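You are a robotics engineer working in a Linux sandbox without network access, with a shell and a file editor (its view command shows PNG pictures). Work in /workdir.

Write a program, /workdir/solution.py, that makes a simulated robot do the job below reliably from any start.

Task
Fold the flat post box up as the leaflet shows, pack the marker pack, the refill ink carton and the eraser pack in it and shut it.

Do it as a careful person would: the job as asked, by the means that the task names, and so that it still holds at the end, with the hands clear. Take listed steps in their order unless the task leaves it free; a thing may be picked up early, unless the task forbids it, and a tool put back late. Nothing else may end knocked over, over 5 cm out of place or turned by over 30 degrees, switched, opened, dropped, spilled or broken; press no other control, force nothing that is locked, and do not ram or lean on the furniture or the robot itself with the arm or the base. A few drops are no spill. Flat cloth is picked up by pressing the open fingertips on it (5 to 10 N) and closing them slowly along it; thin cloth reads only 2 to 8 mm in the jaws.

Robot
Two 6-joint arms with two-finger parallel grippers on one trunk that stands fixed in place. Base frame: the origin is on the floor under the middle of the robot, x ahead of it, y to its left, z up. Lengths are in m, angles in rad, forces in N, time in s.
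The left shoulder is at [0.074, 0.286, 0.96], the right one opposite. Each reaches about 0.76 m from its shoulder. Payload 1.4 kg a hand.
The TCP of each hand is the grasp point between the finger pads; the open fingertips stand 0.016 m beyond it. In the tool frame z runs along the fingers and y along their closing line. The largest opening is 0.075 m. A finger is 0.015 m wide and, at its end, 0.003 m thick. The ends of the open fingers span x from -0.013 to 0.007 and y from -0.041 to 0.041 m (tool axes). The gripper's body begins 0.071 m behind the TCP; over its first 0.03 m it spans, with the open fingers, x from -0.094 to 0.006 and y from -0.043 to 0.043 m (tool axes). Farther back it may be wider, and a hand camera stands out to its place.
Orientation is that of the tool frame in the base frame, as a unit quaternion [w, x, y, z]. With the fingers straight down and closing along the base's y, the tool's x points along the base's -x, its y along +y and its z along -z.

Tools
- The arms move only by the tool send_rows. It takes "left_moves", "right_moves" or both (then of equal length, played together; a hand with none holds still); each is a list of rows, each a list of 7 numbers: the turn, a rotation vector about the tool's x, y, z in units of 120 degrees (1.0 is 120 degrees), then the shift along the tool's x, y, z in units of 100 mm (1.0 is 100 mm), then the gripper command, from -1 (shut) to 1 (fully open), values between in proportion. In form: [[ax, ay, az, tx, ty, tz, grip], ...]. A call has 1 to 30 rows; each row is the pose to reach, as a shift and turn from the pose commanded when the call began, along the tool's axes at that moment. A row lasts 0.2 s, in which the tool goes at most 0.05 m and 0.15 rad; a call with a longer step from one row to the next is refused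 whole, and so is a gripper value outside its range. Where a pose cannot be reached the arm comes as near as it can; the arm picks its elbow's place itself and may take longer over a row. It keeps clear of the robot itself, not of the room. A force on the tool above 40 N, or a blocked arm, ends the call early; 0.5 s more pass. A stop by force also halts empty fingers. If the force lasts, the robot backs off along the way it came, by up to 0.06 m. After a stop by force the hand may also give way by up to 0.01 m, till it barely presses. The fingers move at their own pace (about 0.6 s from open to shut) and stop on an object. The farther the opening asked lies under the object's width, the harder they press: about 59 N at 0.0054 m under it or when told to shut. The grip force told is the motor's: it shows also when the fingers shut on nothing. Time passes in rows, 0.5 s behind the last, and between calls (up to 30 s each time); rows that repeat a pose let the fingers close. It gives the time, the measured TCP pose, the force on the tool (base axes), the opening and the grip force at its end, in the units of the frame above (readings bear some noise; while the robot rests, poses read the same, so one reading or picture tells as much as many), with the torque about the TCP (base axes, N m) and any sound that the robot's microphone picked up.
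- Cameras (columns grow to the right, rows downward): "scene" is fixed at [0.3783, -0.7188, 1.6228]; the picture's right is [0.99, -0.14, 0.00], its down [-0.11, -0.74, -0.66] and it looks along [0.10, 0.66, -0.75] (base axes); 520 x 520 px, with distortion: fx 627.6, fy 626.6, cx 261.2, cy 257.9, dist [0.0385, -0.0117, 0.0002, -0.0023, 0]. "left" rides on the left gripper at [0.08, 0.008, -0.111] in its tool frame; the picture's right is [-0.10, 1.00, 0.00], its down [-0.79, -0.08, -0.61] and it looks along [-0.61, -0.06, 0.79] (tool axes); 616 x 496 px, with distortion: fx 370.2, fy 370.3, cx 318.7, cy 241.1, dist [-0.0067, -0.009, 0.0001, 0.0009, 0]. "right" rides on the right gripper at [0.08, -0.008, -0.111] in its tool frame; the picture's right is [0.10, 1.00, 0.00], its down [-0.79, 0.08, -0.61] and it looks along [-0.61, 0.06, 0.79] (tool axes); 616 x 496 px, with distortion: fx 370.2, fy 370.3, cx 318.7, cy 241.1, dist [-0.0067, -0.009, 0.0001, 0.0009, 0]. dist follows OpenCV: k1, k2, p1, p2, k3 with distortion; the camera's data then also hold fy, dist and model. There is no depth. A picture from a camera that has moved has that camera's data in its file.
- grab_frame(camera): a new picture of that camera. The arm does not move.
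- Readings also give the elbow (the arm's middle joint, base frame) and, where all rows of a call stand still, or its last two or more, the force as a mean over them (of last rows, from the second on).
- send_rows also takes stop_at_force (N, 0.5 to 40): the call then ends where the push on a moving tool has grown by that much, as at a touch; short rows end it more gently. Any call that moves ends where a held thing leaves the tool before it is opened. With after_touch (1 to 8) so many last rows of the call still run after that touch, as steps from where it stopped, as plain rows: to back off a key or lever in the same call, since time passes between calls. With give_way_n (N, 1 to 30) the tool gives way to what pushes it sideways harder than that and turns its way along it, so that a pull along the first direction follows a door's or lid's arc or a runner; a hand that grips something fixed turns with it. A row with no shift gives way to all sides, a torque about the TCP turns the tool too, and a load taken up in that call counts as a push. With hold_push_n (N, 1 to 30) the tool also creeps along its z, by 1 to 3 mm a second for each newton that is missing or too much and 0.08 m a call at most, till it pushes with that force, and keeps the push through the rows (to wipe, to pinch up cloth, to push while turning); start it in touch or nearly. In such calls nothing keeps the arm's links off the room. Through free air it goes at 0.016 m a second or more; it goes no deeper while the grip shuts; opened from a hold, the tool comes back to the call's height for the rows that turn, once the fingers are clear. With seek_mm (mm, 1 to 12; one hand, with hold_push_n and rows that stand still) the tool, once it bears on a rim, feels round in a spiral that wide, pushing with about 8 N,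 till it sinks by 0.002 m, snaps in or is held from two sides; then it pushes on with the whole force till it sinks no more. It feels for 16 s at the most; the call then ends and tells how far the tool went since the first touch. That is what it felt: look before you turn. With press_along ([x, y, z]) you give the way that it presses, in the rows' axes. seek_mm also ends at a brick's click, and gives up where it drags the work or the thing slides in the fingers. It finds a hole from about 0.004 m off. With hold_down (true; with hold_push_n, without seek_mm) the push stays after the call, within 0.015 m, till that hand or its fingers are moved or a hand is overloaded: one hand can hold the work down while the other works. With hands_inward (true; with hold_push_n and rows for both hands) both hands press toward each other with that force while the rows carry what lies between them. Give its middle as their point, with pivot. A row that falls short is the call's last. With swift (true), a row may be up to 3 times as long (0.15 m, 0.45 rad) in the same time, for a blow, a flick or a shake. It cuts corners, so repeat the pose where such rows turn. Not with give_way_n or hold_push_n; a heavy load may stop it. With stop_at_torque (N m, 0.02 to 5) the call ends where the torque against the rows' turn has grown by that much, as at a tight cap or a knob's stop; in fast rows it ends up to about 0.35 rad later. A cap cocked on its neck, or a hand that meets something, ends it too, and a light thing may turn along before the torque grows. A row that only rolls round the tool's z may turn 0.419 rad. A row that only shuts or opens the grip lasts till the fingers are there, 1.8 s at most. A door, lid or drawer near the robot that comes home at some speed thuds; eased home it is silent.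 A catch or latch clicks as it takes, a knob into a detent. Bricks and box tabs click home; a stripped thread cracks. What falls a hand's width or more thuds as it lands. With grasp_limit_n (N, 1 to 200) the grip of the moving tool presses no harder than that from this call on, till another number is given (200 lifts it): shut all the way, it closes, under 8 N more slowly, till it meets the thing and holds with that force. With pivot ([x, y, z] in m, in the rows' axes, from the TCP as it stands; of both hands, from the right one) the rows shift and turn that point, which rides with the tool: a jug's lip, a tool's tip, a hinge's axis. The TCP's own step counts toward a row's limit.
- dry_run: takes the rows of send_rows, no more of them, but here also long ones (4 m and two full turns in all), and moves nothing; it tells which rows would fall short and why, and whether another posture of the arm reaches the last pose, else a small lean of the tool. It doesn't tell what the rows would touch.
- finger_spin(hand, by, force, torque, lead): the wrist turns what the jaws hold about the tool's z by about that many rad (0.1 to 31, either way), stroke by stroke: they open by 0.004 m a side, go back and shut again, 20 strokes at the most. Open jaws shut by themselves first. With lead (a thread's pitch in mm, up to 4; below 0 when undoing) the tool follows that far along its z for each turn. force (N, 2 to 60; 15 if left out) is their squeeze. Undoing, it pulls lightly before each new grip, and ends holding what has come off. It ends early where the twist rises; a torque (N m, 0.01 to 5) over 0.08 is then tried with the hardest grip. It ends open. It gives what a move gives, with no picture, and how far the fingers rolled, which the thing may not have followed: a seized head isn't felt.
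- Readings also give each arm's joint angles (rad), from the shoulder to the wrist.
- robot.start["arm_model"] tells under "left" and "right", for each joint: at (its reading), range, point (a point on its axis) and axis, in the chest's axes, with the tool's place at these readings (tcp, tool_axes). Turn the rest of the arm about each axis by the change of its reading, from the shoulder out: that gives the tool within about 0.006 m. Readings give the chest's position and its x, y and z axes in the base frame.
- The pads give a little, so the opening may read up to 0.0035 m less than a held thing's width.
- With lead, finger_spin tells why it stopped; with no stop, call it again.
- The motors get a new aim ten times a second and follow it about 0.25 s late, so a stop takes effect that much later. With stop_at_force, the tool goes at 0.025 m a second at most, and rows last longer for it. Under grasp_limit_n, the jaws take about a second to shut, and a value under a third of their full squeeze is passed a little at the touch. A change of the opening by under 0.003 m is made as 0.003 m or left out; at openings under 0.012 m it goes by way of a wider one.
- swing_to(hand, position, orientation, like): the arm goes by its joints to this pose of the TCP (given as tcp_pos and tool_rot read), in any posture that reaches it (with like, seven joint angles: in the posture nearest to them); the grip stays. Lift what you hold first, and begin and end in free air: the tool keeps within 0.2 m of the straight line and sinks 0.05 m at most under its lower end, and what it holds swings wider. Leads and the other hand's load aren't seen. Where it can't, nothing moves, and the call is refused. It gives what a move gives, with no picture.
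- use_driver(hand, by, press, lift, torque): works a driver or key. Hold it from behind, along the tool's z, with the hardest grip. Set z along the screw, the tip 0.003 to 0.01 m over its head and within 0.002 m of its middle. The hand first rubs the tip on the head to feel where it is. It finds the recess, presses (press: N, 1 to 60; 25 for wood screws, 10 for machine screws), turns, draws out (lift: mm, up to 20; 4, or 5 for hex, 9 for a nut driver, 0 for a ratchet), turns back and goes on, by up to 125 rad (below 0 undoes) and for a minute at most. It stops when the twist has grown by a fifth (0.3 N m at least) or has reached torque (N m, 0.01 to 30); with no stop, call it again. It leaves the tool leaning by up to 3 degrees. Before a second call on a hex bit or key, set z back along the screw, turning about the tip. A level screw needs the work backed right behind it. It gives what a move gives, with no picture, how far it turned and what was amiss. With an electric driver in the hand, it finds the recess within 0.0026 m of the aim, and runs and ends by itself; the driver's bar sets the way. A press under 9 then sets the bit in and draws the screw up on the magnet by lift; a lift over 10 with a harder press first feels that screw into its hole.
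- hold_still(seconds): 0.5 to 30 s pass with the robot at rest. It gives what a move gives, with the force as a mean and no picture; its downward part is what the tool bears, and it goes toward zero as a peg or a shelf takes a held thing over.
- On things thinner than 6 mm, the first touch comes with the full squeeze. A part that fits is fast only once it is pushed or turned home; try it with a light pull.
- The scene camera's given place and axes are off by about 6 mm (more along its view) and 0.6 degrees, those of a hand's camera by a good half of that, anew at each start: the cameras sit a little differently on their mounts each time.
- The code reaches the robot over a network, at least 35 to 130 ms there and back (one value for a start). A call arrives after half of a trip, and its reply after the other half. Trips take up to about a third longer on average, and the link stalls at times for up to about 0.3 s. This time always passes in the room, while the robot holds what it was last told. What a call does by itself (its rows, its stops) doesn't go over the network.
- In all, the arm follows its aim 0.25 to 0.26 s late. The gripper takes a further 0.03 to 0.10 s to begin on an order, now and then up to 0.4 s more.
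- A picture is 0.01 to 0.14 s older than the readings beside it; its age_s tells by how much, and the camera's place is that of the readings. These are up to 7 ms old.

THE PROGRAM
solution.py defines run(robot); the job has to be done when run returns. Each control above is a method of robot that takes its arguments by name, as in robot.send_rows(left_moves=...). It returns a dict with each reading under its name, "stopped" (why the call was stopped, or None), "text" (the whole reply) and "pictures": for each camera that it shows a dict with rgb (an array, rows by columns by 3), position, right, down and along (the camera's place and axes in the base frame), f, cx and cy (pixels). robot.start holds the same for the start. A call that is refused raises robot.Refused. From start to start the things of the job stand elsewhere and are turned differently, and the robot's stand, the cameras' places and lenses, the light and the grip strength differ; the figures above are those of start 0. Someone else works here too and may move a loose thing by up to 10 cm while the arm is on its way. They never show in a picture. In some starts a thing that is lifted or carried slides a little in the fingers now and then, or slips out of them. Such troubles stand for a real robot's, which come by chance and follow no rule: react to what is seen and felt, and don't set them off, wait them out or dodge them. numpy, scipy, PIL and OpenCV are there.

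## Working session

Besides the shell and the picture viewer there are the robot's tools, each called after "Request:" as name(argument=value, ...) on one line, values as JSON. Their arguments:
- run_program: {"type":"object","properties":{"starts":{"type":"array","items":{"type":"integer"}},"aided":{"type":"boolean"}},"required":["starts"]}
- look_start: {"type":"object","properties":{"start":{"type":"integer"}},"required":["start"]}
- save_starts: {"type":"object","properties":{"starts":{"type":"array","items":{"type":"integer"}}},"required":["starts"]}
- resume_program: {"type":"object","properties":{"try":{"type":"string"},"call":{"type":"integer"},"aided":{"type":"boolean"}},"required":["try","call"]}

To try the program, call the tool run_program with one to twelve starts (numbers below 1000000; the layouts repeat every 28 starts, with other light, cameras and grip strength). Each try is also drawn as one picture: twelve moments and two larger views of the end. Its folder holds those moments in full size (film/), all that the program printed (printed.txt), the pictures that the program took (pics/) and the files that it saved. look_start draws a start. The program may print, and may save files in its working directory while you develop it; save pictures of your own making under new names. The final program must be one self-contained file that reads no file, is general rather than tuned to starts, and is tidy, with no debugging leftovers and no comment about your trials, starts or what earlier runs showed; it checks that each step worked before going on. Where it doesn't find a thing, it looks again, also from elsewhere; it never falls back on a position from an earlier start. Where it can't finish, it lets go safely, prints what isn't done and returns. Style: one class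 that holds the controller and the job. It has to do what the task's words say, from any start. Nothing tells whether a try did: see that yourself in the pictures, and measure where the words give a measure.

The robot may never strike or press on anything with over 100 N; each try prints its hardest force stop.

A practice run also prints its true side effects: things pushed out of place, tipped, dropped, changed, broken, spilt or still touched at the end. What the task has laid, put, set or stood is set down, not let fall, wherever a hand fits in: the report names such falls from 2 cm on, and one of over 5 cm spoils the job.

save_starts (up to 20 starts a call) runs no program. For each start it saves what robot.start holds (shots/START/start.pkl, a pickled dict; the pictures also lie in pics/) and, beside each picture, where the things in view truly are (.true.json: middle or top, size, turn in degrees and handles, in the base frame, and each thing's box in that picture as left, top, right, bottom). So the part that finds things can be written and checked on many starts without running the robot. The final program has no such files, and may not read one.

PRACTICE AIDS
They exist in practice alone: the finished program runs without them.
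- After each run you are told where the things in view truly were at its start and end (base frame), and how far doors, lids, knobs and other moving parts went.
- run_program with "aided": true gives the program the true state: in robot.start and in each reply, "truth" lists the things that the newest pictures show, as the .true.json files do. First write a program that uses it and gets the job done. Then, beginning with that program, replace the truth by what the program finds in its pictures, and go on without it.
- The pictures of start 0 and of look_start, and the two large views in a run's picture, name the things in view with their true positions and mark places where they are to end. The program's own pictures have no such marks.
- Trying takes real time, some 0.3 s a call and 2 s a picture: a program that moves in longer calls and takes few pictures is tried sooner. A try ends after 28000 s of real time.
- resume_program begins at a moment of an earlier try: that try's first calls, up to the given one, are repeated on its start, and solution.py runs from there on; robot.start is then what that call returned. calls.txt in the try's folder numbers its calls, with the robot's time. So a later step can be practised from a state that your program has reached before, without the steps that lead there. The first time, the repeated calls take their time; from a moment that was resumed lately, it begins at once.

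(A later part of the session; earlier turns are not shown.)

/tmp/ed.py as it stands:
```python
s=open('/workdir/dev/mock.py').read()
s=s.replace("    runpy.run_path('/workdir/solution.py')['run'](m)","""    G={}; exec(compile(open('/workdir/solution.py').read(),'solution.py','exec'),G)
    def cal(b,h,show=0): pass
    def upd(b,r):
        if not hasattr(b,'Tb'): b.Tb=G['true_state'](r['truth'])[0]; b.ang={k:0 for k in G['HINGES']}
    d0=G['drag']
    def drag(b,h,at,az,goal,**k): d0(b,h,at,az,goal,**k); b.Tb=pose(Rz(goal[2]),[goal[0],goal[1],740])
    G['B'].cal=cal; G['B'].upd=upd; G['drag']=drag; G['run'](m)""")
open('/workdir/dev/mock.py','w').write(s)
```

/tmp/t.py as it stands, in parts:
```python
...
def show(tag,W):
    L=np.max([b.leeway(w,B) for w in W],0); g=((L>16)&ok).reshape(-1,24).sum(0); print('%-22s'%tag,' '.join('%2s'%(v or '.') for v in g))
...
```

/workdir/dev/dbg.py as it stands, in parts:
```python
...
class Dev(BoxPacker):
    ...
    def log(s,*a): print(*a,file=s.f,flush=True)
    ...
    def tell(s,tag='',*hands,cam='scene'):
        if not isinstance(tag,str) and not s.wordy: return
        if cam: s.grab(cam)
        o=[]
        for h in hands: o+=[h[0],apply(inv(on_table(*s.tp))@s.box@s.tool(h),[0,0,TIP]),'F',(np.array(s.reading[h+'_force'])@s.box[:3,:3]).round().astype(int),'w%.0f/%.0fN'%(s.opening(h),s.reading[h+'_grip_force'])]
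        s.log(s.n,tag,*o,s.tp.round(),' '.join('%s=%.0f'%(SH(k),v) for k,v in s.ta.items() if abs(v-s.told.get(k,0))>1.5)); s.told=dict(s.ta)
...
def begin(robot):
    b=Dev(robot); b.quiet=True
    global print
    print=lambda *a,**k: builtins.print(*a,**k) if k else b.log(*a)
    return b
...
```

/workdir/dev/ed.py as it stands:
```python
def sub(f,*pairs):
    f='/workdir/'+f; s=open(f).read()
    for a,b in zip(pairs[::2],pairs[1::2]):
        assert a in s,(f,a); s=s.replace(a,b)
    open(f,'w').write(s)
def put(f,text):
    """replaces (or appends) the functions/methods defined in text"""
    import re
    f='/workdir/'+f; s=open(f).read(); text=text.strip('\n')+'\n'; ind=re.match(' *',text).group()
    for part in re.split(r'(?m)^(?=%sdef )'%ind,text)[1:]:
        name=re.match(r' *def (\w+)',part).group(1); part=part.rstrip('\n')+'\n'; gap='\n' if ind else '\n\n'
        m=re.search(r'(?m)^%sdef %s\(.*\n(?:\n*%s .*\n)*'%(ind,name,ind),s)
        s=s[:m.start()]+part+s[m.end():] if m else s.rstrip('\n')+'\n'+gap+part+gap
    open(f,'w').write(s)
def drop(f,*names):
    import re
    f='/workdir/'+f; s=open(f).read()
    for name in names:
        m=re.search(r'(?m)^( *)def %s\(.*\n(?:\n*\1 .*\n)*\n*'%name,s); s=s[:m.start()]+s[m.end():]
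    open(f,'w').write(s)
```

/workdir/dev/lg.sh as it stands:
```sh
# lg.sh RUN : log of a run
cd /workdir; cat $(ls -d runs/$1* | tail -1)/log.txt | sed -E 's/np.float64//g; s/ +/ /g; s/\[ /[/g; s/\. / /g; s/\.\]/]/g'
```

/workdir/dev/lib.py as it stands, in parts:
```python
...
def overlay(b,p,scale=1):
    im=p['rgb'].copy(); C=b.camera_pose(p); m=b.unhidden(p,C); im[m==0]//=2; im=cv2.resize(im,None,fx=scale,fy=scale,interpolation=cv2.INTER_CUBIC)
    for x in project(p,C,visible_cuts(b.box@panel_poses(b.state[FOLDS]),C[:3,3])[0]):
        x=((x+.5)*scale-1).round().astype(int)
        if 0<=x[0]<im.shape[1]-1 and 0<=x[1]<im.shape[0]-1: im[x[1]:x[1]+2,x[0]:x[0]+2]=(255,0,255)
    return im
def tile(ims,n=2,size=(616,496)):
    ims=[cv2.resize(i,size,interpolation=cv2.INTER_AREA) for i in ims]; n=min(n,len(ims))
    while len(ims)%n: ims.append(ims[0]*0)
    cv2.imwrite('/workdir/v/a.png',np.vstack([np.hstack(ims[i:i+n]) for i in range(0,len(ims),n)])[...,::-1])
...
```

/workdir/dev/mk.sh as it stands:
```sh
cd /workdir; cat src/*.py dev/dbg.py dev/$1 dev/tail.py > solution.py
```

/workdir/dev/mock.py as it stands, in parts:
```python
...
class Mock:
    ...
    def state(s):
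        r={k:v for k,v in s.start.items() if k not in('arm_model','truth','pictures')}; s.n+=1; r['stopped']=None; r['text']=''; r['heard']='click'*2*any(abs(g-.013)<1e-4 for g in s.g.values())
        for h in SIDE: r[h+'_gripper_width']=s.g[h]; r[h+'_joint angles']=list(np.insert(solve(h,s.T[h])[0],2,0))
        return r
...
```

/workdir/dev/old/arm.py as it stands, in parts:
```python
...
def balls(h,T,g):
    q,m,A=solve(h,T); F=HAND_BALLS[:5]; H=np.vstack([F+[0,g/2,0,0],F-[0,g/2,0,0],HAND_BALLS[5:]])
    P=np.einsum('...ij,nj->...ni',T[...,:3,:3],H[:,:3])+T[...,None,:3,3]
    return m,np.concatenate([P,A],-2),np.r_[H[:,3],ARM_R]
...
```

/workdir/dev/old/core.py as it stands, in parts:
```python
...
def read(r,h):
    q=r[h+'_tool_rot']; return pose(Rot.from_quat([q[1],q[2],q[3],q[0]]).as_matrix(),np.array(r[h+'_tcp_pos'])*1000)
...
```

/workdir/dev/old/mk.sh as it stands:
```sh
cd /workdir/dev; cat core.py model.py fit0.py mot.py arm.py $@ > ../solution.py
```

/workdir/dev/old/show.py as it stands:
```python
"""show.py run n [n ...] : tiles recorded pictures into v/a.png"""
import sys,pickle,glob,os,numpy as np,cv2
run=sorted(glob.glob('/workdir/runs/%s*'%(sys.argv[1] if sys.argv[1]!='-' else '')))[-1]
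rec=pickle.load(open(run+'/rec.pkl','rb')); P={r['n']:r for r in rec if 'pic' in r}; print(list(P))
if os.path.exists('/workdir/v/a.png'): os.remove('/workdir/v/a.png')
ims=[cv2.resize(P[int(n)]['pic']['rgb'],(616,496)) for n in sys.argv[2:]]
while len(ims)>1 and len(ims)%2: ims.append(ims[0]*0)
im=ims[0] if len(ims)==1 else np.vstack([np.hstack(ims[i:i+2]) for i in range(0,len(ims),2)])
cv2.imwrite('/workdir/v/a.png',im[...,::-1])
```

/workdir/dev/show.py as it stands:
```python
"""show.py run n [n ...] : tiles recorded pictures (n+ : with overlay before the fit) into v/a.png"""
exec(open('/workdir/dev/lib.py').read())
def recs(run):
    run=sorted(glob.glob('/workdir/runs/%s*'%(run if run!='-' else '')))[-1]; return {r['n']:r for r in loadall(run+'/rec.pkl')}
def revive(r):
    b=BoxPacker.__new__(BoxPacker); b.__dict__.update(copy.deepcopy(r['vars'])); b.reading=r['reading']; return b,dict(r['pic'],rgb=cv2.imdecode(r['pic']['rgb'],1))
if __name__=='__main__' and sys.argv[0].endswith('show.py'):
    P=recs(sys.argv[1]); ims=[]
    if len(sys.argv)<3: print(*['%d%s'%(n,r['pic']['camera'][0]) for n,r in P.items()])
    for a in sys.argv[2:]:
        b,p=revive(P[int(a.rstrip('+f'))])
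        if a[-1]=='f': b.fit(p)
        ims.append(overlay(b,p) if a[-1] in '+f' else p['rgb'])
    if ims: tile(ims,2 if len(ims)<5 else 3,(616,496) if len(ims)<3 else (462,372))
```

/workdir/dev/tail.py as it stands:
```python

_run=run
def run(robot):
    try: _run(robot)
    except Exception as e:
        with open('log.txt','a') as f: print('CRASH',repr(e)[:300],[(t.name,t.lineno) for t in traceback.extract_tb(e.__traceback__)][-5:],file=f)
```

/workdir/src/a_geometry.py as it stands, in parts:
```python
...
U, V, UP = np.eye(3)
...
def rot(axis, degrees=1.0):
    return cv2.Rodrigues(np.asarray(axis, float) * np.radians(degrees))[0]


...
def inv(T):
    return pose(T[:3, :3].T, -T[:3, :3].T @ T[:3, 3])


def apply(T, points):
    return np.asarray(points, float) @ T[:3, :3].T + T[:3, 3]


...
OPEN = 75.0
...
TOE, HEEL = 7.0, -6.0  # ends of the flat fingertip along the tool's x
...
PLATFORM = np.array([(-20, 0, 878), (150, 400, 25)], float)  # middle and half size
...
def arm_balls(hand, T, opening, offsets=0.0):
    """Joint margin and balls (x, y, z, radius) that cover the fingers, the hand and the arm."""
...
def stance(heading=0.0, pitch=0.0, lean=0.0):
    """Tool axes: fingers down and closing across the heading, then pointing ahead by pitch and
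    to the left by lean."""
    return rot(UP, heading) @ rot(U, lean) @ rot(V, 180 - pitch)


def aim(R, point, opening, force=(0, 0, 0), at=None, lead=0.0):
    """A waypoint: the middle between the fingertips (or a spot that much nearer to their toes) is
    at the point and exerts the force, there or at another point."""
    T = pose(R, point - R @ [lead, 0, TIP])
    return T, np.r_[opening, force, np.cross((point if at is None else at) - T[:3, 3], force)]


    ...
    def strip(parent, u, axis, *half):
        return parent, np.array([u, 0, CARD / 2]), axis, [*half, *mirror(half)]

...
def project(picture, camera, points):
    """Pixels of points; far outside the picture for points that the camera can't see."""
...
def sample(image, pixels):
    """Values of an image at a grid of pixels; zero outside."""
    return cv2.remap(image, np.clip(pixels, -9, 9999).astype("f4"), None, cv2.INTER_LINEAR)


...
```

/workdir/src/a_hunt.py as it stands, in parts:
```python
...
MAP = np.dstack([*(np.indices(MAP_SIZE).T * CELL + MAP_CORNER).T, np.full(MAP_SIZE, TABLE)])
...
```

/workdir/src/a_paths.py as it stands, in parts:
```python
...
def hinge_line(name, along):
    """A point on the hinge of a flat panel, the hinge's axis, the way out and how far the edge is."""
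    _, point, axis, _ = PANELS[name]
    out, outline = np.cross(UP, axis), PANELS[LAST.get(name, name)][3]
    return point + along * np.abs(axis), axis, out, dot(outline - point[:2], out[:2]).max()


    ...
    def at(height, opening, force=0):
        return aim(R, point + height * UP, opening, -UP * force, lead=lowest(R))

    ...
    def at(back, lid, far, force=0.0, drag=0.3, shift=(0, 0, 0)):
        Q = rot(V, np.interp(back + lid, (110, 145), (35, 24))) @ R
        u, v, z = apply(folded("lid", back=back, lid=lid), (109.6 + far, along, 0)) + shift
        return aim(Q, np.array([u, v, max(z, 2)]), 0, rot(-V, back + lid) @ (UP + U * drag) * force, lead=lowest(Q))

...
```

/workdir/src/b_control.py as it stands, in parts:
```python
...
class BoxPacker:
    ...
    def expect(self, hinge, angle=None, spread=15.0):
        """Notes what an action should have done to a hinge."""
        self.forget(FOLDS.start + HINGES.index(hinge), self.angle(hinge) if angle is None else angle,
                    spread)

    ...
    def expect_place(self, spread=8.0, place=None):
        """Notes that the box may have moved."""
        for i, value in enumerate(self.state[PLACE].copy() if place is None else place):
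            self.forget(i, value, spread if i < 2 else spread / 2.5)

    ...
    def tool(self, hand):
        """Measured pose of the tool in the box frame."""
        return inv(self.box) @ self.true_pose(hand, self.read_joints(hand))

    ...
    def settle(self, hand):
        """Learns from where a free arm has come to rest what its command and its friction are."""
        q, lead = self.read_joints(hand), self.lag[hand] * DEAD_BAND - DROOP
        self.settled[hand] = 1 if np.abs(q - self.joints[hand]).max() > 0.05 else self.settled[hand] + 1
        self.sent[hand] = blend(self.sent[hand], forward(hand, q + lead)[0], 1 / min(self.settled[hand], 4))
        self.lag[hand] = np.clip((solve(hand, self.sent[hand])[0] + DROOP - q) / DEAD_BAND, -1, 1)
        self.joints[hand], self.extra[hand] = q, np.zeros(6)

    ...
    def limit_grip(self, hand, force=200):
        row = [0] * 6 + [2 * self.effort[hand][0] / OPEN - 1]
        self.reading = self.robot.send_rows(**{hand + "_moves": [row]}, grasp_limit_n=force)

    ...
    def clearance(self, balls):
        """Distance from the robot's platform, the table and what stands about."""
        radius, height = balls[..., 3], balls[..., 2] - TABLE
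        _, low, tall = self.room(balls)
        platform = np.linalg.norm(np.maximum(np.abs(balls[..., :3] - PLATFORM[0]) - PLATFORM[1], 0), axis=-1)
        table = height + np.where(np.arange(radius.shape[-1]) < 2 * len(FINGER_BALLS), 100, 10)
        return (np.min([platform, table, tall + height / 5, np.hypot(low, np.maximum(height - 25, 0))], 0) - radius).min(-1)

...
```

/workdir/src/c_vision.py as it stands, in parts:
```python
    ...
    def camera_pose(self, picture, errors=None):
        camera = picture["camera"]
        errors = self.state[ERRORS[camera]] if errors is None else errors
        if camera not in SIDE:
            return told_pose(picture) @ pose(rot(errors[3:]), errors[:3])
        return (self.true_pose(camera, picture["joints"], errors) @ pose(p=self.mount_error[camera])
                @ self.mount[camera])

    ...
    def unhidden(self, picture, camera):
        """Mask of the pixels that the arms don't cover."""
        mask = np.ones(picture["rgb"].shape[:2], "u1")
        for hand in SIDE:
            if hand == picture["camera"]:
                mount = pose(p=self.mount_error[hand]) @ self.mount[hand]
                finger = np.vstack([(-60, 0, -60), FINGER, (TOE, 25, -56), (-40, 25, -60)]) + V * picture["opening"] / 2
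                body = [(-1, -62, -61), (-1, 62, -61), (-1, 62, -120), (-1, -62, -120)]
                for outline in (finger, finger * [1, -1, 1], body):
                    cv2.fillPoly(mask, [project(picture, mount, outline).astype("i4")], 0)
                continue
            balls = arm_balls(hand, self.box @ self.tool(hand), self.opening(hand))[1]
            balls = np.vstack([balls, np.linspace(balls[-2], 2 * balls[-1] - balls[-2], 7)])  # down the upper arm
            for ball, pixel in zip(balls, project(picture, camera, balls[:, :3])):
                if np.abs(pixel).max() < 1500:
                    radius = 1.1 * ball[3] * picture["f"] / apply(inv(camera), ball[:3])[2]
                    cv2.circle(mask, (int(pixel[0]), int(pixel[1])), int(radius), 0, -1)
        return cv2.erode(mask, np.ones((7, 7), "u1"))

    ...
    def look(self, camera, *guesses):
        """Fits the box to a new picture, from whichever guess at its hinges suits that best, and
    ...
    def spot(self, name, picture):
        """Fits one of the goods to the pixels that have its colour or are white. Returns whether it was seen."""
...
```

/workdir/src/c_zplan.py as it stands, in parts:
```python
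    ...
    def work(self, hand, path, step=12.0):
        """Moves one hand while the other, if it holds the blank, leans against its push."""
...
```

```bash
cd /workdir && cat > dev/lg.py <<'E'
"""lg.py RUN [from [to]] : condensed log"""
import sys,glob,re
for f in sorted(glob.glob('/workdir/runs/%s/log.txt'%sys.argv[1].replace(':','_start'))):
    a,z=[*map(int,sys.argv[2:]),9999][:2] if sys.argv[2:] else (0,9999); n=0; out='\n### '+f.split('/')[-2]; said=set()
    for l in open(f):
        l=re.sub(r'\[ ','[',re.sub(r' +',' ',l.strip())); l=re.sub(r'\. ?\]',']',l); l=l.replace('. ',' ').replace('-0 ','0 ')
        m=re.match(r'(?:## )?(\d+) ',l); n=int(m[1]) if m else n
        if not a<=n<=z: continue
        if ' look ' in l:
            head,_,rest=l.partition(']'); bad=[]
            for x in rest.split():
                k=re.match(r'(\w+)=(-?\d+)\??(?:\((-?\d+)\))?',x)
                if k[3] and abs(int(k[2])-int(k[3]))>5 and (k[1],int(k[3])//4) not in said: bad.append(x); said.add((k[1],int(k[3])//4))
            e=max(abs(float(v)) for v in head.split('[')[1].split())
            if bad or 'FAIL' in l or e>14: out+=' <'+head.replace(' look','')+'] '+' '.join(bad)+'>'
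        elif l.startswith('way'): out+='\n'+re.sub(r' (l|r)(eft|ight) \[',r' \1[',l[4:]).replace('0.','.')
        elif '==' in l: out+=' @%d'%n
        elif l.startswith('##'): out+=' #'+re.sub(r'hand out of reach, approached as far as the arm can: row \d+ \(row \d+: the |stopped in row \d+ |; the comm.*|; sh.*|\[\'|\'\]','',l[2:])
        elif ' F [' in l:
            l=re.sub(r' F \[[^\]]*\]','',l); l=re.sub(r'(\d)\.\d',r'\1',l); l=re.sub(r' \[\d{3} [^\]]*\]','',l)
            if re.match(r'\d+ (grip|enter|swing|release|pull|stand|raise|turn) ',l): l=re.sub(r' [lr] \[.*?\]','',l) if 'grip' in l else re.sub(r' [lr] \[.*N','',l)
            out+=' |'+l.split(' ',1)[1]
        else: out+=('\n' if l[0] in 'cSCT' else ' ')+l
    print(out)
E
python dev/lg.py 071:3; python dev/lg.py 071:5
```

```text
### 071_start3
right side r[.1 .2 -1] [20 33.5] [0 -.5 -.9] @19 |16/8:0 21/15:0 22/18:1 21/15:2 21/15:4 22/17:15 22/13:27 24/0:58 r [3 -4 64] w44/0N rs=49
right side r[.1 .2 -1] @34 |enter rs=47 |release rfe=-7 rs=82 rbe=-7 <59 r 0.73 [1 7 -0] rfe=0(-7) rbe=-0(-7)>
left side l[.1 -.2 -1] [10 -33.5] [.5 .4 -.8] @70 # 78 (left hand): the arm was blocked |16/8:0 21/11:2 25/12:3 27/14:4 29/15:15 29/15:28 29/0:65 l [45 40 73] w44/0N ls=40
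left side l[.1 -.2 -1] @84 |enter |release lfe=-33 ls=87 lbe=-32 <113 l 0.69 [2 7 0] lfe=0(-33) lbe=-0(-32)>
left back ear l[0 0 -1] [-145 -60] [.4 .2 -.9] # 119 ["right arm would meet the robot's body"] @122 # 124 ["right arm would meet the robot's body; "] |grip l w60/0N |swing l w60/0N |release l w60/0N # 128 ["right arm would meet the robot's body; "]
left back ear l[0 0 -1] @133 # 135 ["right arm would meet the robot's body; "] |grip l w60/0N |swing l w60/0N |release l w60/0N # 139 ["right arm would meet the robot's body; "]
left back ear l[0 0 -1] @144 # 146 ["right arm would meet the robot's body; "] |grip l w60/0N |swing l w60/0N |release l w60/0N # 150 ["right arm would meet the robot's body; "] 152 REFIND
left back ear l[0 0 -1] [-85 0] [.2 .6 -.8] # 164 ["right arm would meet the robot's body"] @167 # 169 ["right arm would meet the robot's body; "] |grip l w60/0N |swing l w60/0N |release l w60/0N # 173 ["right arm would meet the robot's body; "]
left back ear l[0 0 -1] @178 # 180 ["right arm would meet the robot's body; "] |grip l w60/0N |swing l w60/0N |release l w60/0N # 184 ["right arm would meet the robot's body; "] 186 REFIND
carry to [341 114 80] left 16 0 <199 l 0.56 [0 8 0] lfe=0(-32)>
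right front ear l[0 0 -1] [150 60] [.6 -.2 -.8] @208 |grip w2/57N rfe=26 rs=89 |swing back=-3 rfe=154 rs=87 lid=3 |release back=0 rfe=84 rs=82 lid=0
right back ear l[0 0 -1] [-145 -60] [.4 -.2 -.9] @226 |grip l w2/57N rs=90 rbe=27 |swing front=-5 inner=2 rbe=162 |release front=0 inner=0 rs=83 rbe=86
carry to [342 118 113] left 16 1
left front ear r[0 0 -1] [205 -60] [0 0 -1] @254 |grip w0/44N |swing |release
front r[.2 -.1 -1] [28.4 20] [-.6 .2 -.8] @272 |12/8:0 15/11:0 16/12:1 16/11:19 16/11:31 17/7:47 21/0:55 r [-29 31 60] w44/0N top=40 inner=3 <283 r 0.61 [-1 9 0] top=29?(40) inner=13?(3)>
front r[.5 -.1 -.9] @286 |grip w2/57N top=50 inner=9 |release front=40 top=32 inner=1 ls=83 <300 r 0.62 [1 7 0] ls=89(83)>
inner r[0 -.6 -.8] @303 |roll r [-46 9 32] w30/1N front=87 top=84 inner=57 lfe=-50 rfe=90 rs=92 |squeeze r [-51 8 25] w9/43N front=90 top=69 inner=111 lfe=-66 rs=89 <310 l 0.83 [-2 7 0] top=79(69) inner=103(111) lfe=89(-66)> |press l [-42 -59 50] w5/3N r [-50 8 25] w13/0N top=71 inner=105 lfe=-64 # 316 heard: click, click |seat l [-41 -60 47] w5/5N r [-51 11 23] w9/57N top=87 inner=94 <320 r 0.75 [-1 7 -0] lfe=89(-62)>
back l[-.2 -.1 -1] [20 0] [0 -.5 -.9] @328 # 330 ["left arm would meet the robot's body; s"] |9/0:0 l w44/0N lfe=-62
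back l[-.2 -.1 -1] @336 # 338 ["left arm would meet the robot's body; s"] |9/0:0 l w44/0N
back l[-.2 -.1 -1] @344 # 346 ["left arm would meet the robot's body; s"] |9/0:0 l w44/0N
back l[-.2 -.1 -1] @352 # 354 ["left arm would meet the robot's body; s"] |9/0:0 l w44/0N
back l[-.2 -.1 -1] @360 # 362 ["left arm would meet the robot's body; s"] |9/0:0 l w44/0N
back l[-.2 -.1 -1] @368 # 370 ["left arm would meet the robot's body; s"] |9/0:0 l w44/0N
back l[-.2 -.1 -1] @376 |9/5:0 12/7:0 13/8:0 14/7:14 16/11:14 14/8:26 15/10:38 14/7:52 15/9:66 15/0:84 l w44/0N
Stopped: failed with the back Not done: folding the lid's flap and wings, packing the goods, shutting the box.

### 071_start5
left side l[.1 -.2 -1] [-20 -33.5] [0 .5 -.9] @19 |16/10:0 20/13:-1 22/14:-1 24/17:0 23/16:1 23/16:4 23/16:10 23/16:17 23/13:30 25/0:45 l [-13 -3 51] w44/0N ls=51
left side l[.1 -.2 -1] @36 |enter |release lfe=-10 ls=83 lbe=-10 <61 l 0.75 [-8 4 1] lfe=0(-10) lbe=-0(-10)>
right side r[.4 .2 -.9] [-20 33.5] [.4 -.3 -.9] @72 |16/8:0 22/10:1 26/11:3 29/14:12 29/0:96 r [-33 -0 106] w44/0N
right side r[.4 .2 -.9] @84 # 90 (right hand): the arm was blocked (hand on something outside) |16/7:0 22/11:2 26/12:4 28/13:4 29/0:11 r [-4 -124 21] w44/0N
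right side r[.4 .2 -.9] @96 |16/7:0 23/10:3 26/13:4 29/14:6 29/14:14 29/0:98 r [-34 0 108] w44/0N
right side r[.4 .2 -.9] @109 |16/8:0 22/10:1 26/12:3 29/13:5 29/13:14 29/0:88 r [-30 -8 97] w44/0N rs=34
right side r[.4 .2 -.9] @122 |enter # 149 right arm would meet the other arm |release rfe=-28 rs=146 rbe=-27 <152 r 0.68 [-10 8 -0] rs=77(84) rfe=-0(-9) rbe=-0(-9)>
right front ear r[-.2 .1 -1] [150 60] [.4 -.5 -.8] <161 r 0.61 [-8 15 1] > @162 |grip w2/60N rfe=26 rs=91 rbe=-9 # 166 right arm would meet the other arm; s |swing rfe=61 |release # 169 right arm would meet the other arm
right front ear r[-.1 .2 -1] # 171 right arm would meet the other arm # 173 right arm would meet the other arm @173 |grip w2/60N rfe=54 rs=88 back=1 |swing front=2 rfe=156 rs=86 back=-8 lid=6 # 179 right arm would meet the other arm; s |release rfe=84 back=-1 tilt=0 lid=0 # 181 right arm would meet the other arm # 183 right arm would meet the other arm
carry to [391 137 89] left 16 0
left back ear l[0 0 -1] [-85 -60] [.5 0 -.9] @200 |grip l w2/60N ls=90 lbe=25 |swing lbe=161 |release ls=83 lbe=85
right back ear l[0 0 -1] @212 |grip l w2/60N rs=89 rbe=27 |swing rbe=162 |release rs=85 rbe=86
carry to [389 188 206] left 16 1
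left front ear l[0 0 -1] [85 0] [-.4 -.3 -.9] @242 |grip w2/60N lfe=26 ls=89 |swing lfe=155 |release lfe=84 ls=84 back=0 tilt=0
carry to [365 240 254] left 16 0
front l[.2 .4 -.9] [8.4 0] [-.6 -.1 -.8] @270 |12/6:0 16/7:0 20/10:-2 21/12:1 21/14:4 19/11:13 20/11:21 20/10:29 22/0:40 l [-45 -40 45] w44/0N
front l[.2 .4 -.9] @286 |12/6:0 16/8:-1 19/9:-2 22/9:-2 22/14:0 20/13:2 19/11:10 20/12:19 20/10:29 21/9:36 22/4:50 l [-85 -26 56] w44/2N front=13 top=70 inner=14 rs=82 <301 l 0.70 [-12 2 1] top=28?(39) inner=9?(2)>
front l[.5 .1 -.8] @304 |grip w2/60N front=0 top=50 inner=8 |release front=38 top=34 inner=1 <321 l 0.81 [-12 5 1] top=21?(34)>
carry to [369 154 206] left 16 4
inner l[0 .6 -.8] [8 0] [-.6 .1 -.8] @339 |roll l [-39 -24 30] w28/2N front=91 top=98 inner=44 rfe=92 rs=91 lfe=92 ls=91 |squeeze l [-47 -22 20] w8/60N top=69 inner=111 rfe=90 lfe=90 <346 r 0.88 [-10 1 0] top=79(69) inner=103(111)> |press r [-43 52 47] w4/0N l [-46 -22 20] w14/0N inner=108 tilt=2 # 352 heard: click, click |seat r [-38 51 40] w5/3N l [-47 -22 19] w9/60N top=92 inner=88 tilt=0 <356 l 0.76 [-15 -1 1] top=84(91) inner=95(88)>
carry to [421 157 113] left 16 0
back l[-.2 -.1 -1] [20 30] [.4 -.3 -.9] @373 |9/7:0 11/8:0 11/7:14 12/10:14 12/9:26 12/8:39 13/8:53 14/9:64 13/7:78 15/9:79 15/6:93 16/6:109 16/6:126 16/4:141 l w44/2N top=91 lid=62 flap=7
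back l[-.6 -.1 -.8] @394 |grip l w2/59N lid=28 flap=23 |raise l w2/60N back=54 rbe=87 lbe=87 lid=22 flap=1 |turn l w2/61N back=0 lbe=85 lid=0 flap=112 |release l w36/0N back=6 lid=10 flap=57
carry to [551 84 136] left 16 0
left wing l[-.2 -.7 -.7] [-58 55] [0 -.6 -.8] @422 |grip l w2/60N inner=90 lid=13 lw=40 |pull l w2/60N back=0 lid=11 lw=113 |stand l w73/0N lid=0 lw=76 |press l w18/1N lw=172 |release l w72/0N back=5 lid=8 lw=94
right wing l[-.7 .5 -.6] @442 |grip l w2/60N rw=41 |pull l w2/60N rw=113 lid=10 # 453 (left hand): the force on the tool passed its limit at 40 N (the readings are from after the  |stand l w74/0N back=0 rw=72 lid=3 |press l w74/0N |release l w74/0N
right wing l[-.6 .3 -.7] @461 |grip l w2/60N back=5 rw=64 lid=8 |pull l w2/59N rw=114 lid=10 |stand l w73/0N back=0 rw=86 lid=0 |press l w22/17N rw=159 |release l w71/0N rw=86 lid=8 481 spot marker r [-8 -3 0]
marker pack l[0 -.6 -.8] @485 487 spot marker l FAILED 492 spot marker r [-6 2 1]
marker pack l[0 -.6 -.8] @496 498 spot marker l FAILED 503 spot marker r [-7 2 1]
marker pack l[0 -.6 -.8] @507 509 spot marker l FAILED 514 spot marker r [-6 2 1]
marker pack l[0 -.6 -.8] @518 520 spot marker l FAILED 525 spot marker r [-7 2 1]
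marker pack l[0 -.6 -.8] @529 531 spot marker l FAILED 536 spot marker r [-7 1 1]
marker pack l[0 -.6 -.8] @540 542 spot marker l FAILED
Stopped: 1.0053333333333332 is not a number from -1 to 1 Not done: packing the goods, shutting the box.
```

```bash
cd /workdir && cat > /tmp/o.py <<'E'
exec(open('/workdir/dev/show.py').read())
def tracer(f,e,a):
    global L
    if f.f_code.co_name=='spot' and e=='return': L=dict(f.f_locals)
P=recs('071_start5'); b,p=revive(P[487]); sys.setprofile(tracer); b.spot('marker pack',p); sys.setprofile(None)
print(L['heat'].max(),L.get('place'),b.goods, 'total' in L and L['total'].max()/L['area'][L['total'].argmax()])
ims=[overlay(b,p)]
for r in ('071_start5','071_start3','071_start1'):
    P=recs(r); b,_=revive(P[[n for n in P if n>12][0]]); p=revive(P[3])[1]; im=sample(p['rgb'],project(p,b.camera_pose(p),MAP)); g=b.ground
    im[(g[...,1]>0)&(g[...,1]<7)]=(0,255,0); im[(g[...,2]>0)&(g[...,2]<7)]=(255,0,255); im[np.abs(g[...,0])<3]=(0,255,255); ims.append(im[::-1,::-1].copy())
tile(ims,4,(330,240))
for n,h in ((119,'right'),(164,'right'),(330,'left'),(338,'left')):
    b=state('071_start3',n); T=b.sent[h]; balls=arm_balls(h,T,b.effort[h][0])[1]
    d=np.linalg.norm(np.maximum(np.abs(balls[:,:3]-PLATFORM[0])-PLATFORM[1],0),axis=-1)-balls[:,3]; i=d.argmin(); j=(balls[:,0]-balls[:,3])[:-2].argmin()
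    print(n,T[:3,3],'plat',i,d[i].round(),balls[i],'minx',j,balls[j],b.effort[h][1:4])
E
python /tmp/o.py
```

```text
0.41980764 [ 415.3 -140.3  -16.8] {'marker pack': array([ 412.5, -141. ,  -12.7])} 0.3466379983891586
119 [ 234.5 -107.8  745.4] plat 14 35.0 [ 172.9 -221.1  816.    22. ] minx 20 [ 173.6 -180.4 1162.2   48. ] [ 0.   0.  -7.5]
164 [247.8 -34.9 735.7] plat 11 36.0 [202.  -59.3 828.7  40. ] minx 20 [ 204.4 -146.7 1142.    48. ] [ 0.   0.  -7.5]
330 [283.1 353.7 755. ] plat 14 31.0 [183.4 334.6 861.4  22. ] minx 14 [183.4 334.6 861.4  22. ] [ 0.   0.  -2.7]
338 [282.1 356.3 757.4] plat 14 30.0 [182.2 335.8 863.3  22. ] minx 14 [182.2 335.8 863.3  22. ] [ 0.   0.  -1.3]
```

View /workdir/v/a.png

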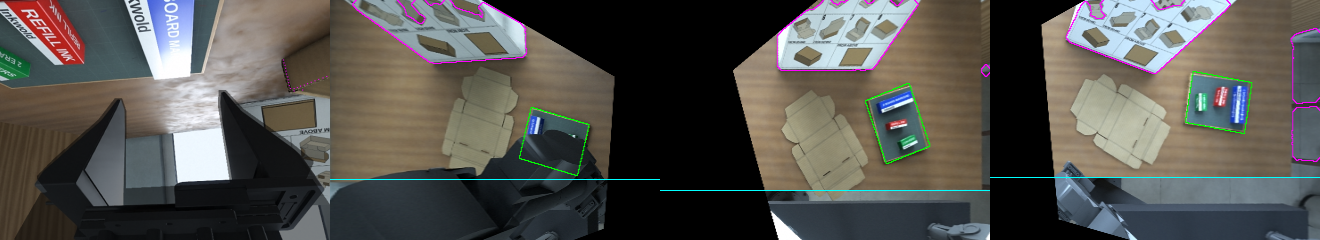

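```bash
cd /workdir && cat > dev/y.py <<'E'
def rocked(name,along,R,pitch,swivel,lean,push,inside=0.0,height=0.0,down=4):
    hinge,axis,out,length=hinge_line(name,along)
    Q=rot(UP,swivel*np.sign(np.cross(R[:,0],out)[2]))@rot(axis,-lean)@R@rot(V,-pitch)
    heel=hinge*[1,1,0]+out*(length-inside)+UP*(height+max(0,(HEEL-TOE)*Q[2,0]))
    return aim(Q,heel-22*Q[:,1]*np.sign(Q[:,1]@out),44,-push*out-down*UP*(height==0),heel,HEEL)
def run(robot):
    b=begin(robot); h='left'; name='left side'; R=stance(0 if b.tool(h)[0,0]<0 else 180); at=partial(rocked,name,0,R)
    def go(tag,path,step=4): b.work(h,path,step); b.told={k:v for k,v in b.ta.items() if k!=name}; b.tell(tag,h,cam=h)
    for P,sw,pi,le in((12,12,28,11),(8,12,28,11),(16,20,36,11),(12,20,28,6),(12,5,28,11)):
        b.log('TRY',P,sw,pi,le)
        b.work(h,[at(0,sw,le,0,-8,30),at(0,sw,le,0,-8,5)]); b.settle(h)
        go('push',[at(0,sw,le,0,-8),at(0,sw,le,P)])
        go('rock',[at(pi,sw,le,P)],6)
        go('under',[at(pi,-10,24,P,3)],6)
        go('rest',[at(pi,0,24,2,3)],6)
        b.work(h,[at(pi,0,20,0,-12),at(pi,0,11,0,-12,50)],8); b.settle(h); b.expect_place(5); b.expect(name,spread=8); b.look(h)
E
sh dev/mk.sh y.py; python dev/mock.py 071_start1 19 | tail -4
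```

```text
call 35 arms gap 8
TRY 12 20 28 6
TRY 12 5 28 11
 mock ok 49 calls 54.6 s
```

Request:
resume_program(try="071_start1", call=19, aided=true)

```text
start 1: the program ran to its end; ended at 82 s after 33 calls; force stops 0; side effects: post box is still touched; picture: runs/072_start1/film.png
truly, at the start (base frame, m): flat post box middle [0.452, 0.174, 0.741], turned -29.0 degrees; marker pack middle [0.534, -0.295, 0.758], turned 175.0 degrees; flat post box inside top [0.453, 0.175, 0.743], turned -29.0 degrees; refill ink carton middle [0.565, -0.213, 0.76], turned 168.0 degrees; eraser pack middle [0.545, -0.13, 0.757], turned 180.0 degrees; flat post box left front ear middle [0.309, 0.153, 0.741], turned to -0.0 degrees (shut 90.0, open 0.0); flat post box wall top middle [0.397, 0.075, 0.741], turned to -0.0 degrees (shut 90.0, open 0.0); flat post box inner wall middle [0.384, 0.051, 0.741], turned to -0.0 degrees (shut 90.0, open 0.0); flat post box front wall middle [0.41, 0.099, 0.741], turned to -0.0 degrees (shut 90.0, open 0.0); flat post box left side middle [0.351, 0.23, 0.741], turned to 0.0 degrees (shut 90.0, open 0.0); flat post box right front ear middle [0.511, 0.041, 0.741], turned to -0.0 degrees (shut 90.0, open 0.0); flat post box left back ear middle [0.392, 0.304, 0.741], turned to 0.0 degrees (shut 90.0, open 0.0); flat post box back wall middle [0.494, 0.249, 0.741], turned to -0.0 degrees (shut 90.0, open 0.0); flat post box right side middle [0.553, 0.118, 0.741], turned to 0.0 degrees (shut 90.0, open 0.0); flat post box right back ear middle [0.594, 0.192, 0.741], turned to 0.0 degrees (shut 90.0, open 0.0); flat post box left lid wing middle [0.442, 0.372, 0.741], turned to 0.0 degrees (shut 90.0,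 open 0.0)
truly, at the end (base frame, m): flat post box middle [0.458, 0.18, 0.741], turned -29.0 degrees; marker pack middle [0.534, -0.295, 0.758], turned 175.0 degrees; flat post box inside top [0.459, 0.182, 0.743], turned -29.0 degrees; refill ink carton middle [0.565, -0.213, 0.76], turned 168.0 degrees; eraser pack middle [0.545, -0.13, 0.757], turned 180.0 degrees; flat post box right side middle [0.559, 0.125, 0.742], turned to 0.0 degrees (shut 90.0, open 0.0); flat post box left side middle [0.356, 0.236, 0.741], turned to -0.0 degrees (shut 90.0, open 0.0); flat post box right front ear middle [0.517, 0.048, 0.742], turned to 0.0 degrees (shut 90.0, open 0.0); flat post box front wall middle [0.417, 0.105, 0.742], turned to 0.0 degrees (shut 90.0, open 0.0); flat post box left front ear middle [0.314, 0.159, 0.742], turned to 0.0 degrees (shut 90.0, open 0.0); flat post box wall top middle [0.403, 0.081, 0.742], turned to -0.0 degrees (shut 90.0, open 0.0); flat post box left back ear middle [0.397, 0.31, 0.742], turned to 0.0 degrees (shut 90.0, open 0.0); flat post box inner wall middle [0.39, 0.057, 0.742], turned to -0.0 degrees (shut 90.0, open 0.0); flat post box right back ear middle [0.6, 0.199, 0.742], turned to 0.0 degrees (shut 90.0, open 0.0); flat post box back wall middle [0.499, 0.255, 0.741], turned to 0.0 degrees (shut 90.0, open 0.0); flat post box left lid wing middle [0.447, 0.379, 0.742], turned to 0.0 degrees (shut 90.0, open 0.0)
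truly, parts that move: flat post box left front ear turns from 90 (shut) to 0 (open) degrees: -0 at the start, -0 to -0 on the way, 0 at the end; flat post box wall top turns from 90 (shut) to 0 (open) degrees: -0 at the start, -0 to -0 on the way, -0 at the end; flat post box inner wall turns from 90 (shut) to 0 (open) degrees: -0 at the start, -0 to -0 on the way, -0 at the end; flat post box front wall turns from 90 (shut) to 0 (open) degrees: -0 at the start, -0 to -0 on the way, 0 at the end; flat post box left side turns from 90 (shut) to 0 (open) degrees: 0 at the start, 0 to 8.4 on the way, -0 at the end; flat post box right front ear turns from 90 (shut) to 0 (open) degrees: -0 at the start, -0 to -0 on the way, 0 at the end; flat post box left back ear turns from 90 (shut) to 0 (open) degrees: 0 at the start, 0 to 0 on the way, 0 at the end; flat post box back wall turns from 90 (shut) to 0 (open) degrees: -0 at the start, -0 to -0 on the way, 0 at the end
```

```bash
cd /workdir; sh dev/lg.sh "" | cut -c1-130
```

```text
resumed 071_start1 19
TRY 12 12 28 11
22 push l [-11.2 116.2 7.1] F [-1 11 1] w44/3N [455 177 61] ls=2
24 rock l [-12.3 114.2 12.1] F [3 1 -3] w44/2N [456 177 61] ls=8
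26 under l [-4.9 115.6 15.2] F [-1 3 6] w44/2N [456 178 61] ls=7
28 rest l [-7.5 117.1 14.8] F [-2 0 6] w44/0N [456 178 61] ls=7
30 look l 0.83 [1 -0 1] ls=1(1)
TRY 8 12 28 11
33 push l [-11.2 118.1 5.4] F [-1 8 2] w44/2N [456 178 61] 
35 rock l [-14.1 115.2 10.5] F [1 -1 -2] w44/2N [456 178 61] 
37 under l [-5.5 119.7 13.7] F [-3 4 11] w44/2N [457 179 61] 
39 rest l [-9.1 119.4 13.8] F [-5 4 13] w44/0N [457 179 61] 
41 look l 0.83 [1 -1 0] ls=0(0)
TRY 16 20 36 11
44 push l [-13.8 117.1 10.2] F [1 11 1] w45/4N [457 179 61] ls=5
46 rock l [-28.2 48.5 47.3] F [1 2 3] w44/0N [458 180 61] 
48 under l [-17.4 42.8 47.4] F [2 2 3] w44/0N [458 180 61] 
50 rest l [-13.6 97.6 19.6] F [-3 -3 0] w44/0N [458 180 61] 
CRASH error("OpenCV(4.12.0) /io/opencv/modules/imgproc/src/drawing.cpp:1912: error: (-215:Assertion failed) radius >= 0 && thickne
```

```bash
cd /workdir && python - <<'E'
exec(open('/workdir/dev/ed.py').read())
sub('src/c_vision.py','/ apply(inv(camera), ball[:3])[2]','/ max(apply(inv(camera), ball[:3])[2], 20)')
sub('src/b_control.py','[2 * self.effort[hand][0] / OPEN - 1]','[min(2 * self.effort[hand][0] / OPEN - 1, 1)]','PLATFORM[1], 0), axis=-1)','PLATFORM[1], 0), axis=-1) - 30')
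sub('dev/y.py','for P,sw,pi,le in((12,12,28,11),(8,12,28,11),(16,20,36,11),(12,20,28,6),(12,5,28,11)):','''for P,sw,pi,le,dn in((12,12,28,11,8),(12,12,28,11,12),(16,12,28,11,12),(14,20,28,6,10),(14,5,28,11,10),(14,12,20,11,10)):
        at=partial(rocked,name,0,R,down=dn)''',"b.log('TRY',P,sw,pi,le)","b.log('TRY',P,sw,pi,le,dn)","go('rest',[at(pi,0,24,2,3)],6)","go('rest',[at(pi,0,24,2,3,down=6)],6)")
E
sh dev/mk.sh y.py
```

```text
(no output)
```

Request:
resume_program(try="071_start1", call=19, aided=true)

```text
start 1: the program ran to its end; ended at 135 s after 66 calls; force stops 0; side effects: post box is still touched; picture: runs/073_start1/film.png
truly, at the start (base frame, m): flat post box middle [0.452, 0.174, 0.741], turned -29.0 degrees; marker pack middle [0.534, -0.295, 0.758], turned 175.0 degrees; flat post box inside top [0.453, 0.175, 0.743], turned -29.0 degrees; refill ink carton middle [0.565, -0.213, 0.76], turned 168.0 degrees; eraser pack middle [0.545, -0.13, 0.757], turned 180.0 degrees; flat post box left front ear middle [0.309, 0.153, 0.741], turned to -0.0 degrees (shut 90.0, open 0.0); flat post box wall top middle [0.397, 0.075, 0.741], turned to -0.0 degrees (shut 90.0, open 0.0); flat post box inner wall middle [0.384, 0.051, 0.741], turned to -0.0 degrees (shut 90.0, open 0.0); flat post box front wall middle [0.41, 0.099, 0.741], turned to -0.0 degrees (shut 90.0, open 0.0); flat post box left side middle [0.351, 0.23, 0.741], turned to 0.0 degrees (shut 90.0, open 0.0); flat post box right front ear middle [0.511, 0.041, 0.741], turned to -0.0 degrees (shut 90.0, open 0.0); flat post box left back ear middle [0.392, 0.304, 0.741], turned to 0.0 degrees (shut 90.0, open 0.0); flat post box back wall middle [0.494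, 0.249, 0.741], turned to -0.0 degrees (shut 90.0, open 0.0); flat post box right side middle [0.553, 0.118, 0.741], turned to 0.0 degrees (shut 90.0, open 0.0); flat post box right back ear middle [0.594, 0.192, 0.741], turned to 0.0 degrees (shut 90.0, open 0.0); flat post box left lid wing middle [0.442, 0.372, 0.741], turned to 0.0 degrees (shut 90.0, open 0.0)
truly, at the end (base frame, m): flat post box middle [0.462, 0.184, 0.741], turned -29.0 degrees; marker pack middle [0.534, -0.295, 0.758], turned 175.0 degrees; flat post box inside top [0.463, 0.185, 0.743], turned -29.0 degrees; refill ink carton middle [0.565, -0.213, 0.76], turned 168.0 degrees; eraser pack middle [0.545, -0.13, 0.757], turned 180.0 degrees; flat post box right side middle [0.563, 0.128, 0.742], turned to 0.0 degrees (shut 90.0, open 0.0); flat post box left side middle [0.361, 0.239, 0.742], turned to 1.1 degrees (shut 90.0, open 0.0); flat post box right front ear middle [0.521, 0.051, 0.742], turned to 0.0 degrees (shut 90.0, open 0.0); flat post box front wall middle [0.421, 0.109, 0.742], turned to 0.0 degrees (shut 90.0, open 0.0); flat post box left front ear middle [0.319, 0.163, 0.742], turned to 0.0 degrees (shut 90.0, open 0.0); flat post box wall top middle [0.407, 0.085, 0.742], turned to -0.0 degrees (shut 90.0, open 0.0); flat post box left back ear middle [0.402, 0.314, 0.742], turned to 0.0 degrees (shut 90.0, open 0.0); flat post box inner wall middle [0.394, 0.061, 0.742], turned to -0.0 degrees (shut 90.0, open 0.0); flat post box right back ear middle [0.604, 0.203, 0.742], turned to 0.0 degrees (shut 90.0, open 0.0); flat post box back wall middle [0.503, 0.259, 0.742], turned to 0.0 degrees (shut 90.0, open 0.0); flat post box left lid wing middle [0.452, 0.382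, 0.742], turned to 0.0 degrees (shut 90.0, open 0.0)
truly, parts that move: flat post box left front ear turns from 90 (shut) to 0 (open) degrees: -0 at the start, -0 to -0 on the way, 0 at the end; flat post box wall top turns from 90 (shut) to 0 (open) degrees: -0 at the start, -0 to -0 on the way, -0 at the end; flat post box inner wall turns from 90 (shut) to 0 (open) degrees: -0 at the start, -0 to -0 on the way, -0 at the end; flat post box front wall turns from 90 (shut) to 0 (open) degrees: -0 at the start, -0 to -0 on the way, 0 at the end; flat post box left side turns from 90 (shut) to 0 (open) degrees: 0 at the start, 0 to 7.7 on the way, 1.1 at the end; flat post box right front ear turns from 90 (shut) to 0 (open) degrees: -0 at the start, -0 to -0 on the way, 0 at the end; flat post box left back ear turns from 90 (shut) to 0 (open) degrees: 0 at the start, 0 to 0.1 on the way, 0 at the end; flat post box back wall turns from 90 (shut) to 0 (open) degrees: -0 at the start, -0 to -0 on the way, 0 at the end
```

```bash
cd /workdir; sh dev/lg.sh "" | cut -c1-130
```

```text
resumed 071_start1 19
TRY 12 12 28 11 8
22 push l [-12.2 116 6.3] F [1 7 2] w44/3N [455 177 61] 
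24 rock l [-16.3 113.8 10.7] F [2 -1 -2] w44/2N [455 177 61] 
26 under l [-9.6 117 13.9] F [-3 7 14] w44/2N [455 178 61] 
28 rest l [-12 119.3 14.2] F [-4 4 14] w44/0N [455 178 61] 
30 look l 0.83 [2 -1 0] ls=1(0)
TRY 12 12 28 11 12
33 push l [-13.1 117.5 4.7] F [-1 9 6] w44/2N [457 179 61] 
35 rock l [-19.7 115 9.8] F [1 1 3] w44/3N [457 179 61] 
37 under l [-11 118.7 13.2] F [-2 9 18] w44/2N [457 179 61] 
39 rest l [-12.6 120.1 13.3] F [-5 5 17] w44/0N [457 179 61] 
41 look l 0.83 [1 -1 1] ls=0(0)
TRY 16 12 28 11 12
44 push l [-13.2 116.6 5.2] F [-1 12 3] w45/3N [458 180 61] 
46 rock l [-15.7 114.8 10 ] F [2 1 2] w45/3N [458 180 61] ls=7
48 under l [-8.4 116.3 13.9] F [-1 7 16] w44/3N [459 181 61] ls=6
50 rest l [-10.7 118.1 14 ] F [-5 3 15] w44/0N [459 181 61] ls=6
52 look l 0.83 [1 -1 0] ls=0(1)
TRY 14 20 28 6 10
55 push l [-17.5 117.3 3.4] F [2 5 1] w45/3N [459 181 61] 
57 rock l [-19.4 116.7 8.4] F [1 1 0] w44/4N [459 181 61] ls=8
59 under l [-9.4 118.2 13.8] F [0 7 14] w44/2N [460 182 61] ls=3
61 rest l [-11.6 119.3 14.1] F [-4 4 16] w44/0N [460 182 61] ls=4
63 look l 0.83 [1 -1 1] ls=1(1)
TRY 14 5 28 11 10
66 push l [-9.8 115.5 5.5] F [0 11 4] w44/3N [461 183 61] 
68 rock l [-12.5 114.3 10.1] F [4 0 0] w44/3N [461 183 61] ls=6
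70 under l [-7 117.6 14.1] F [0 7 11] w44/3N [461 183 61] ls=6
72 rest l [-9.8 119.2 13.9] F [-3 2 12] w44/0N [461 183 61] ls=6
74 look l 0.83 [1 -1 0] ls=0(1)
TRY 14 12 20 11 10
77 push l [-14.1 117.6 5.2] F [-1 11 1] w45/3N [462 183 61] 
79 rock l [-14.8 116.3 9.2] F [3 1 -2] w44/2N [462 183 61] ls=5
81 under l [-8.4 118 13.5] F [1 11 10] w44/2N [462 183 61] ls=5
83 rest l [-10.5 119.7 12.9] F [-2 2 14] w44/0N [462 184 61] ls=5
85 look l 0.83 [0 -1 1] ls=1(1)
```

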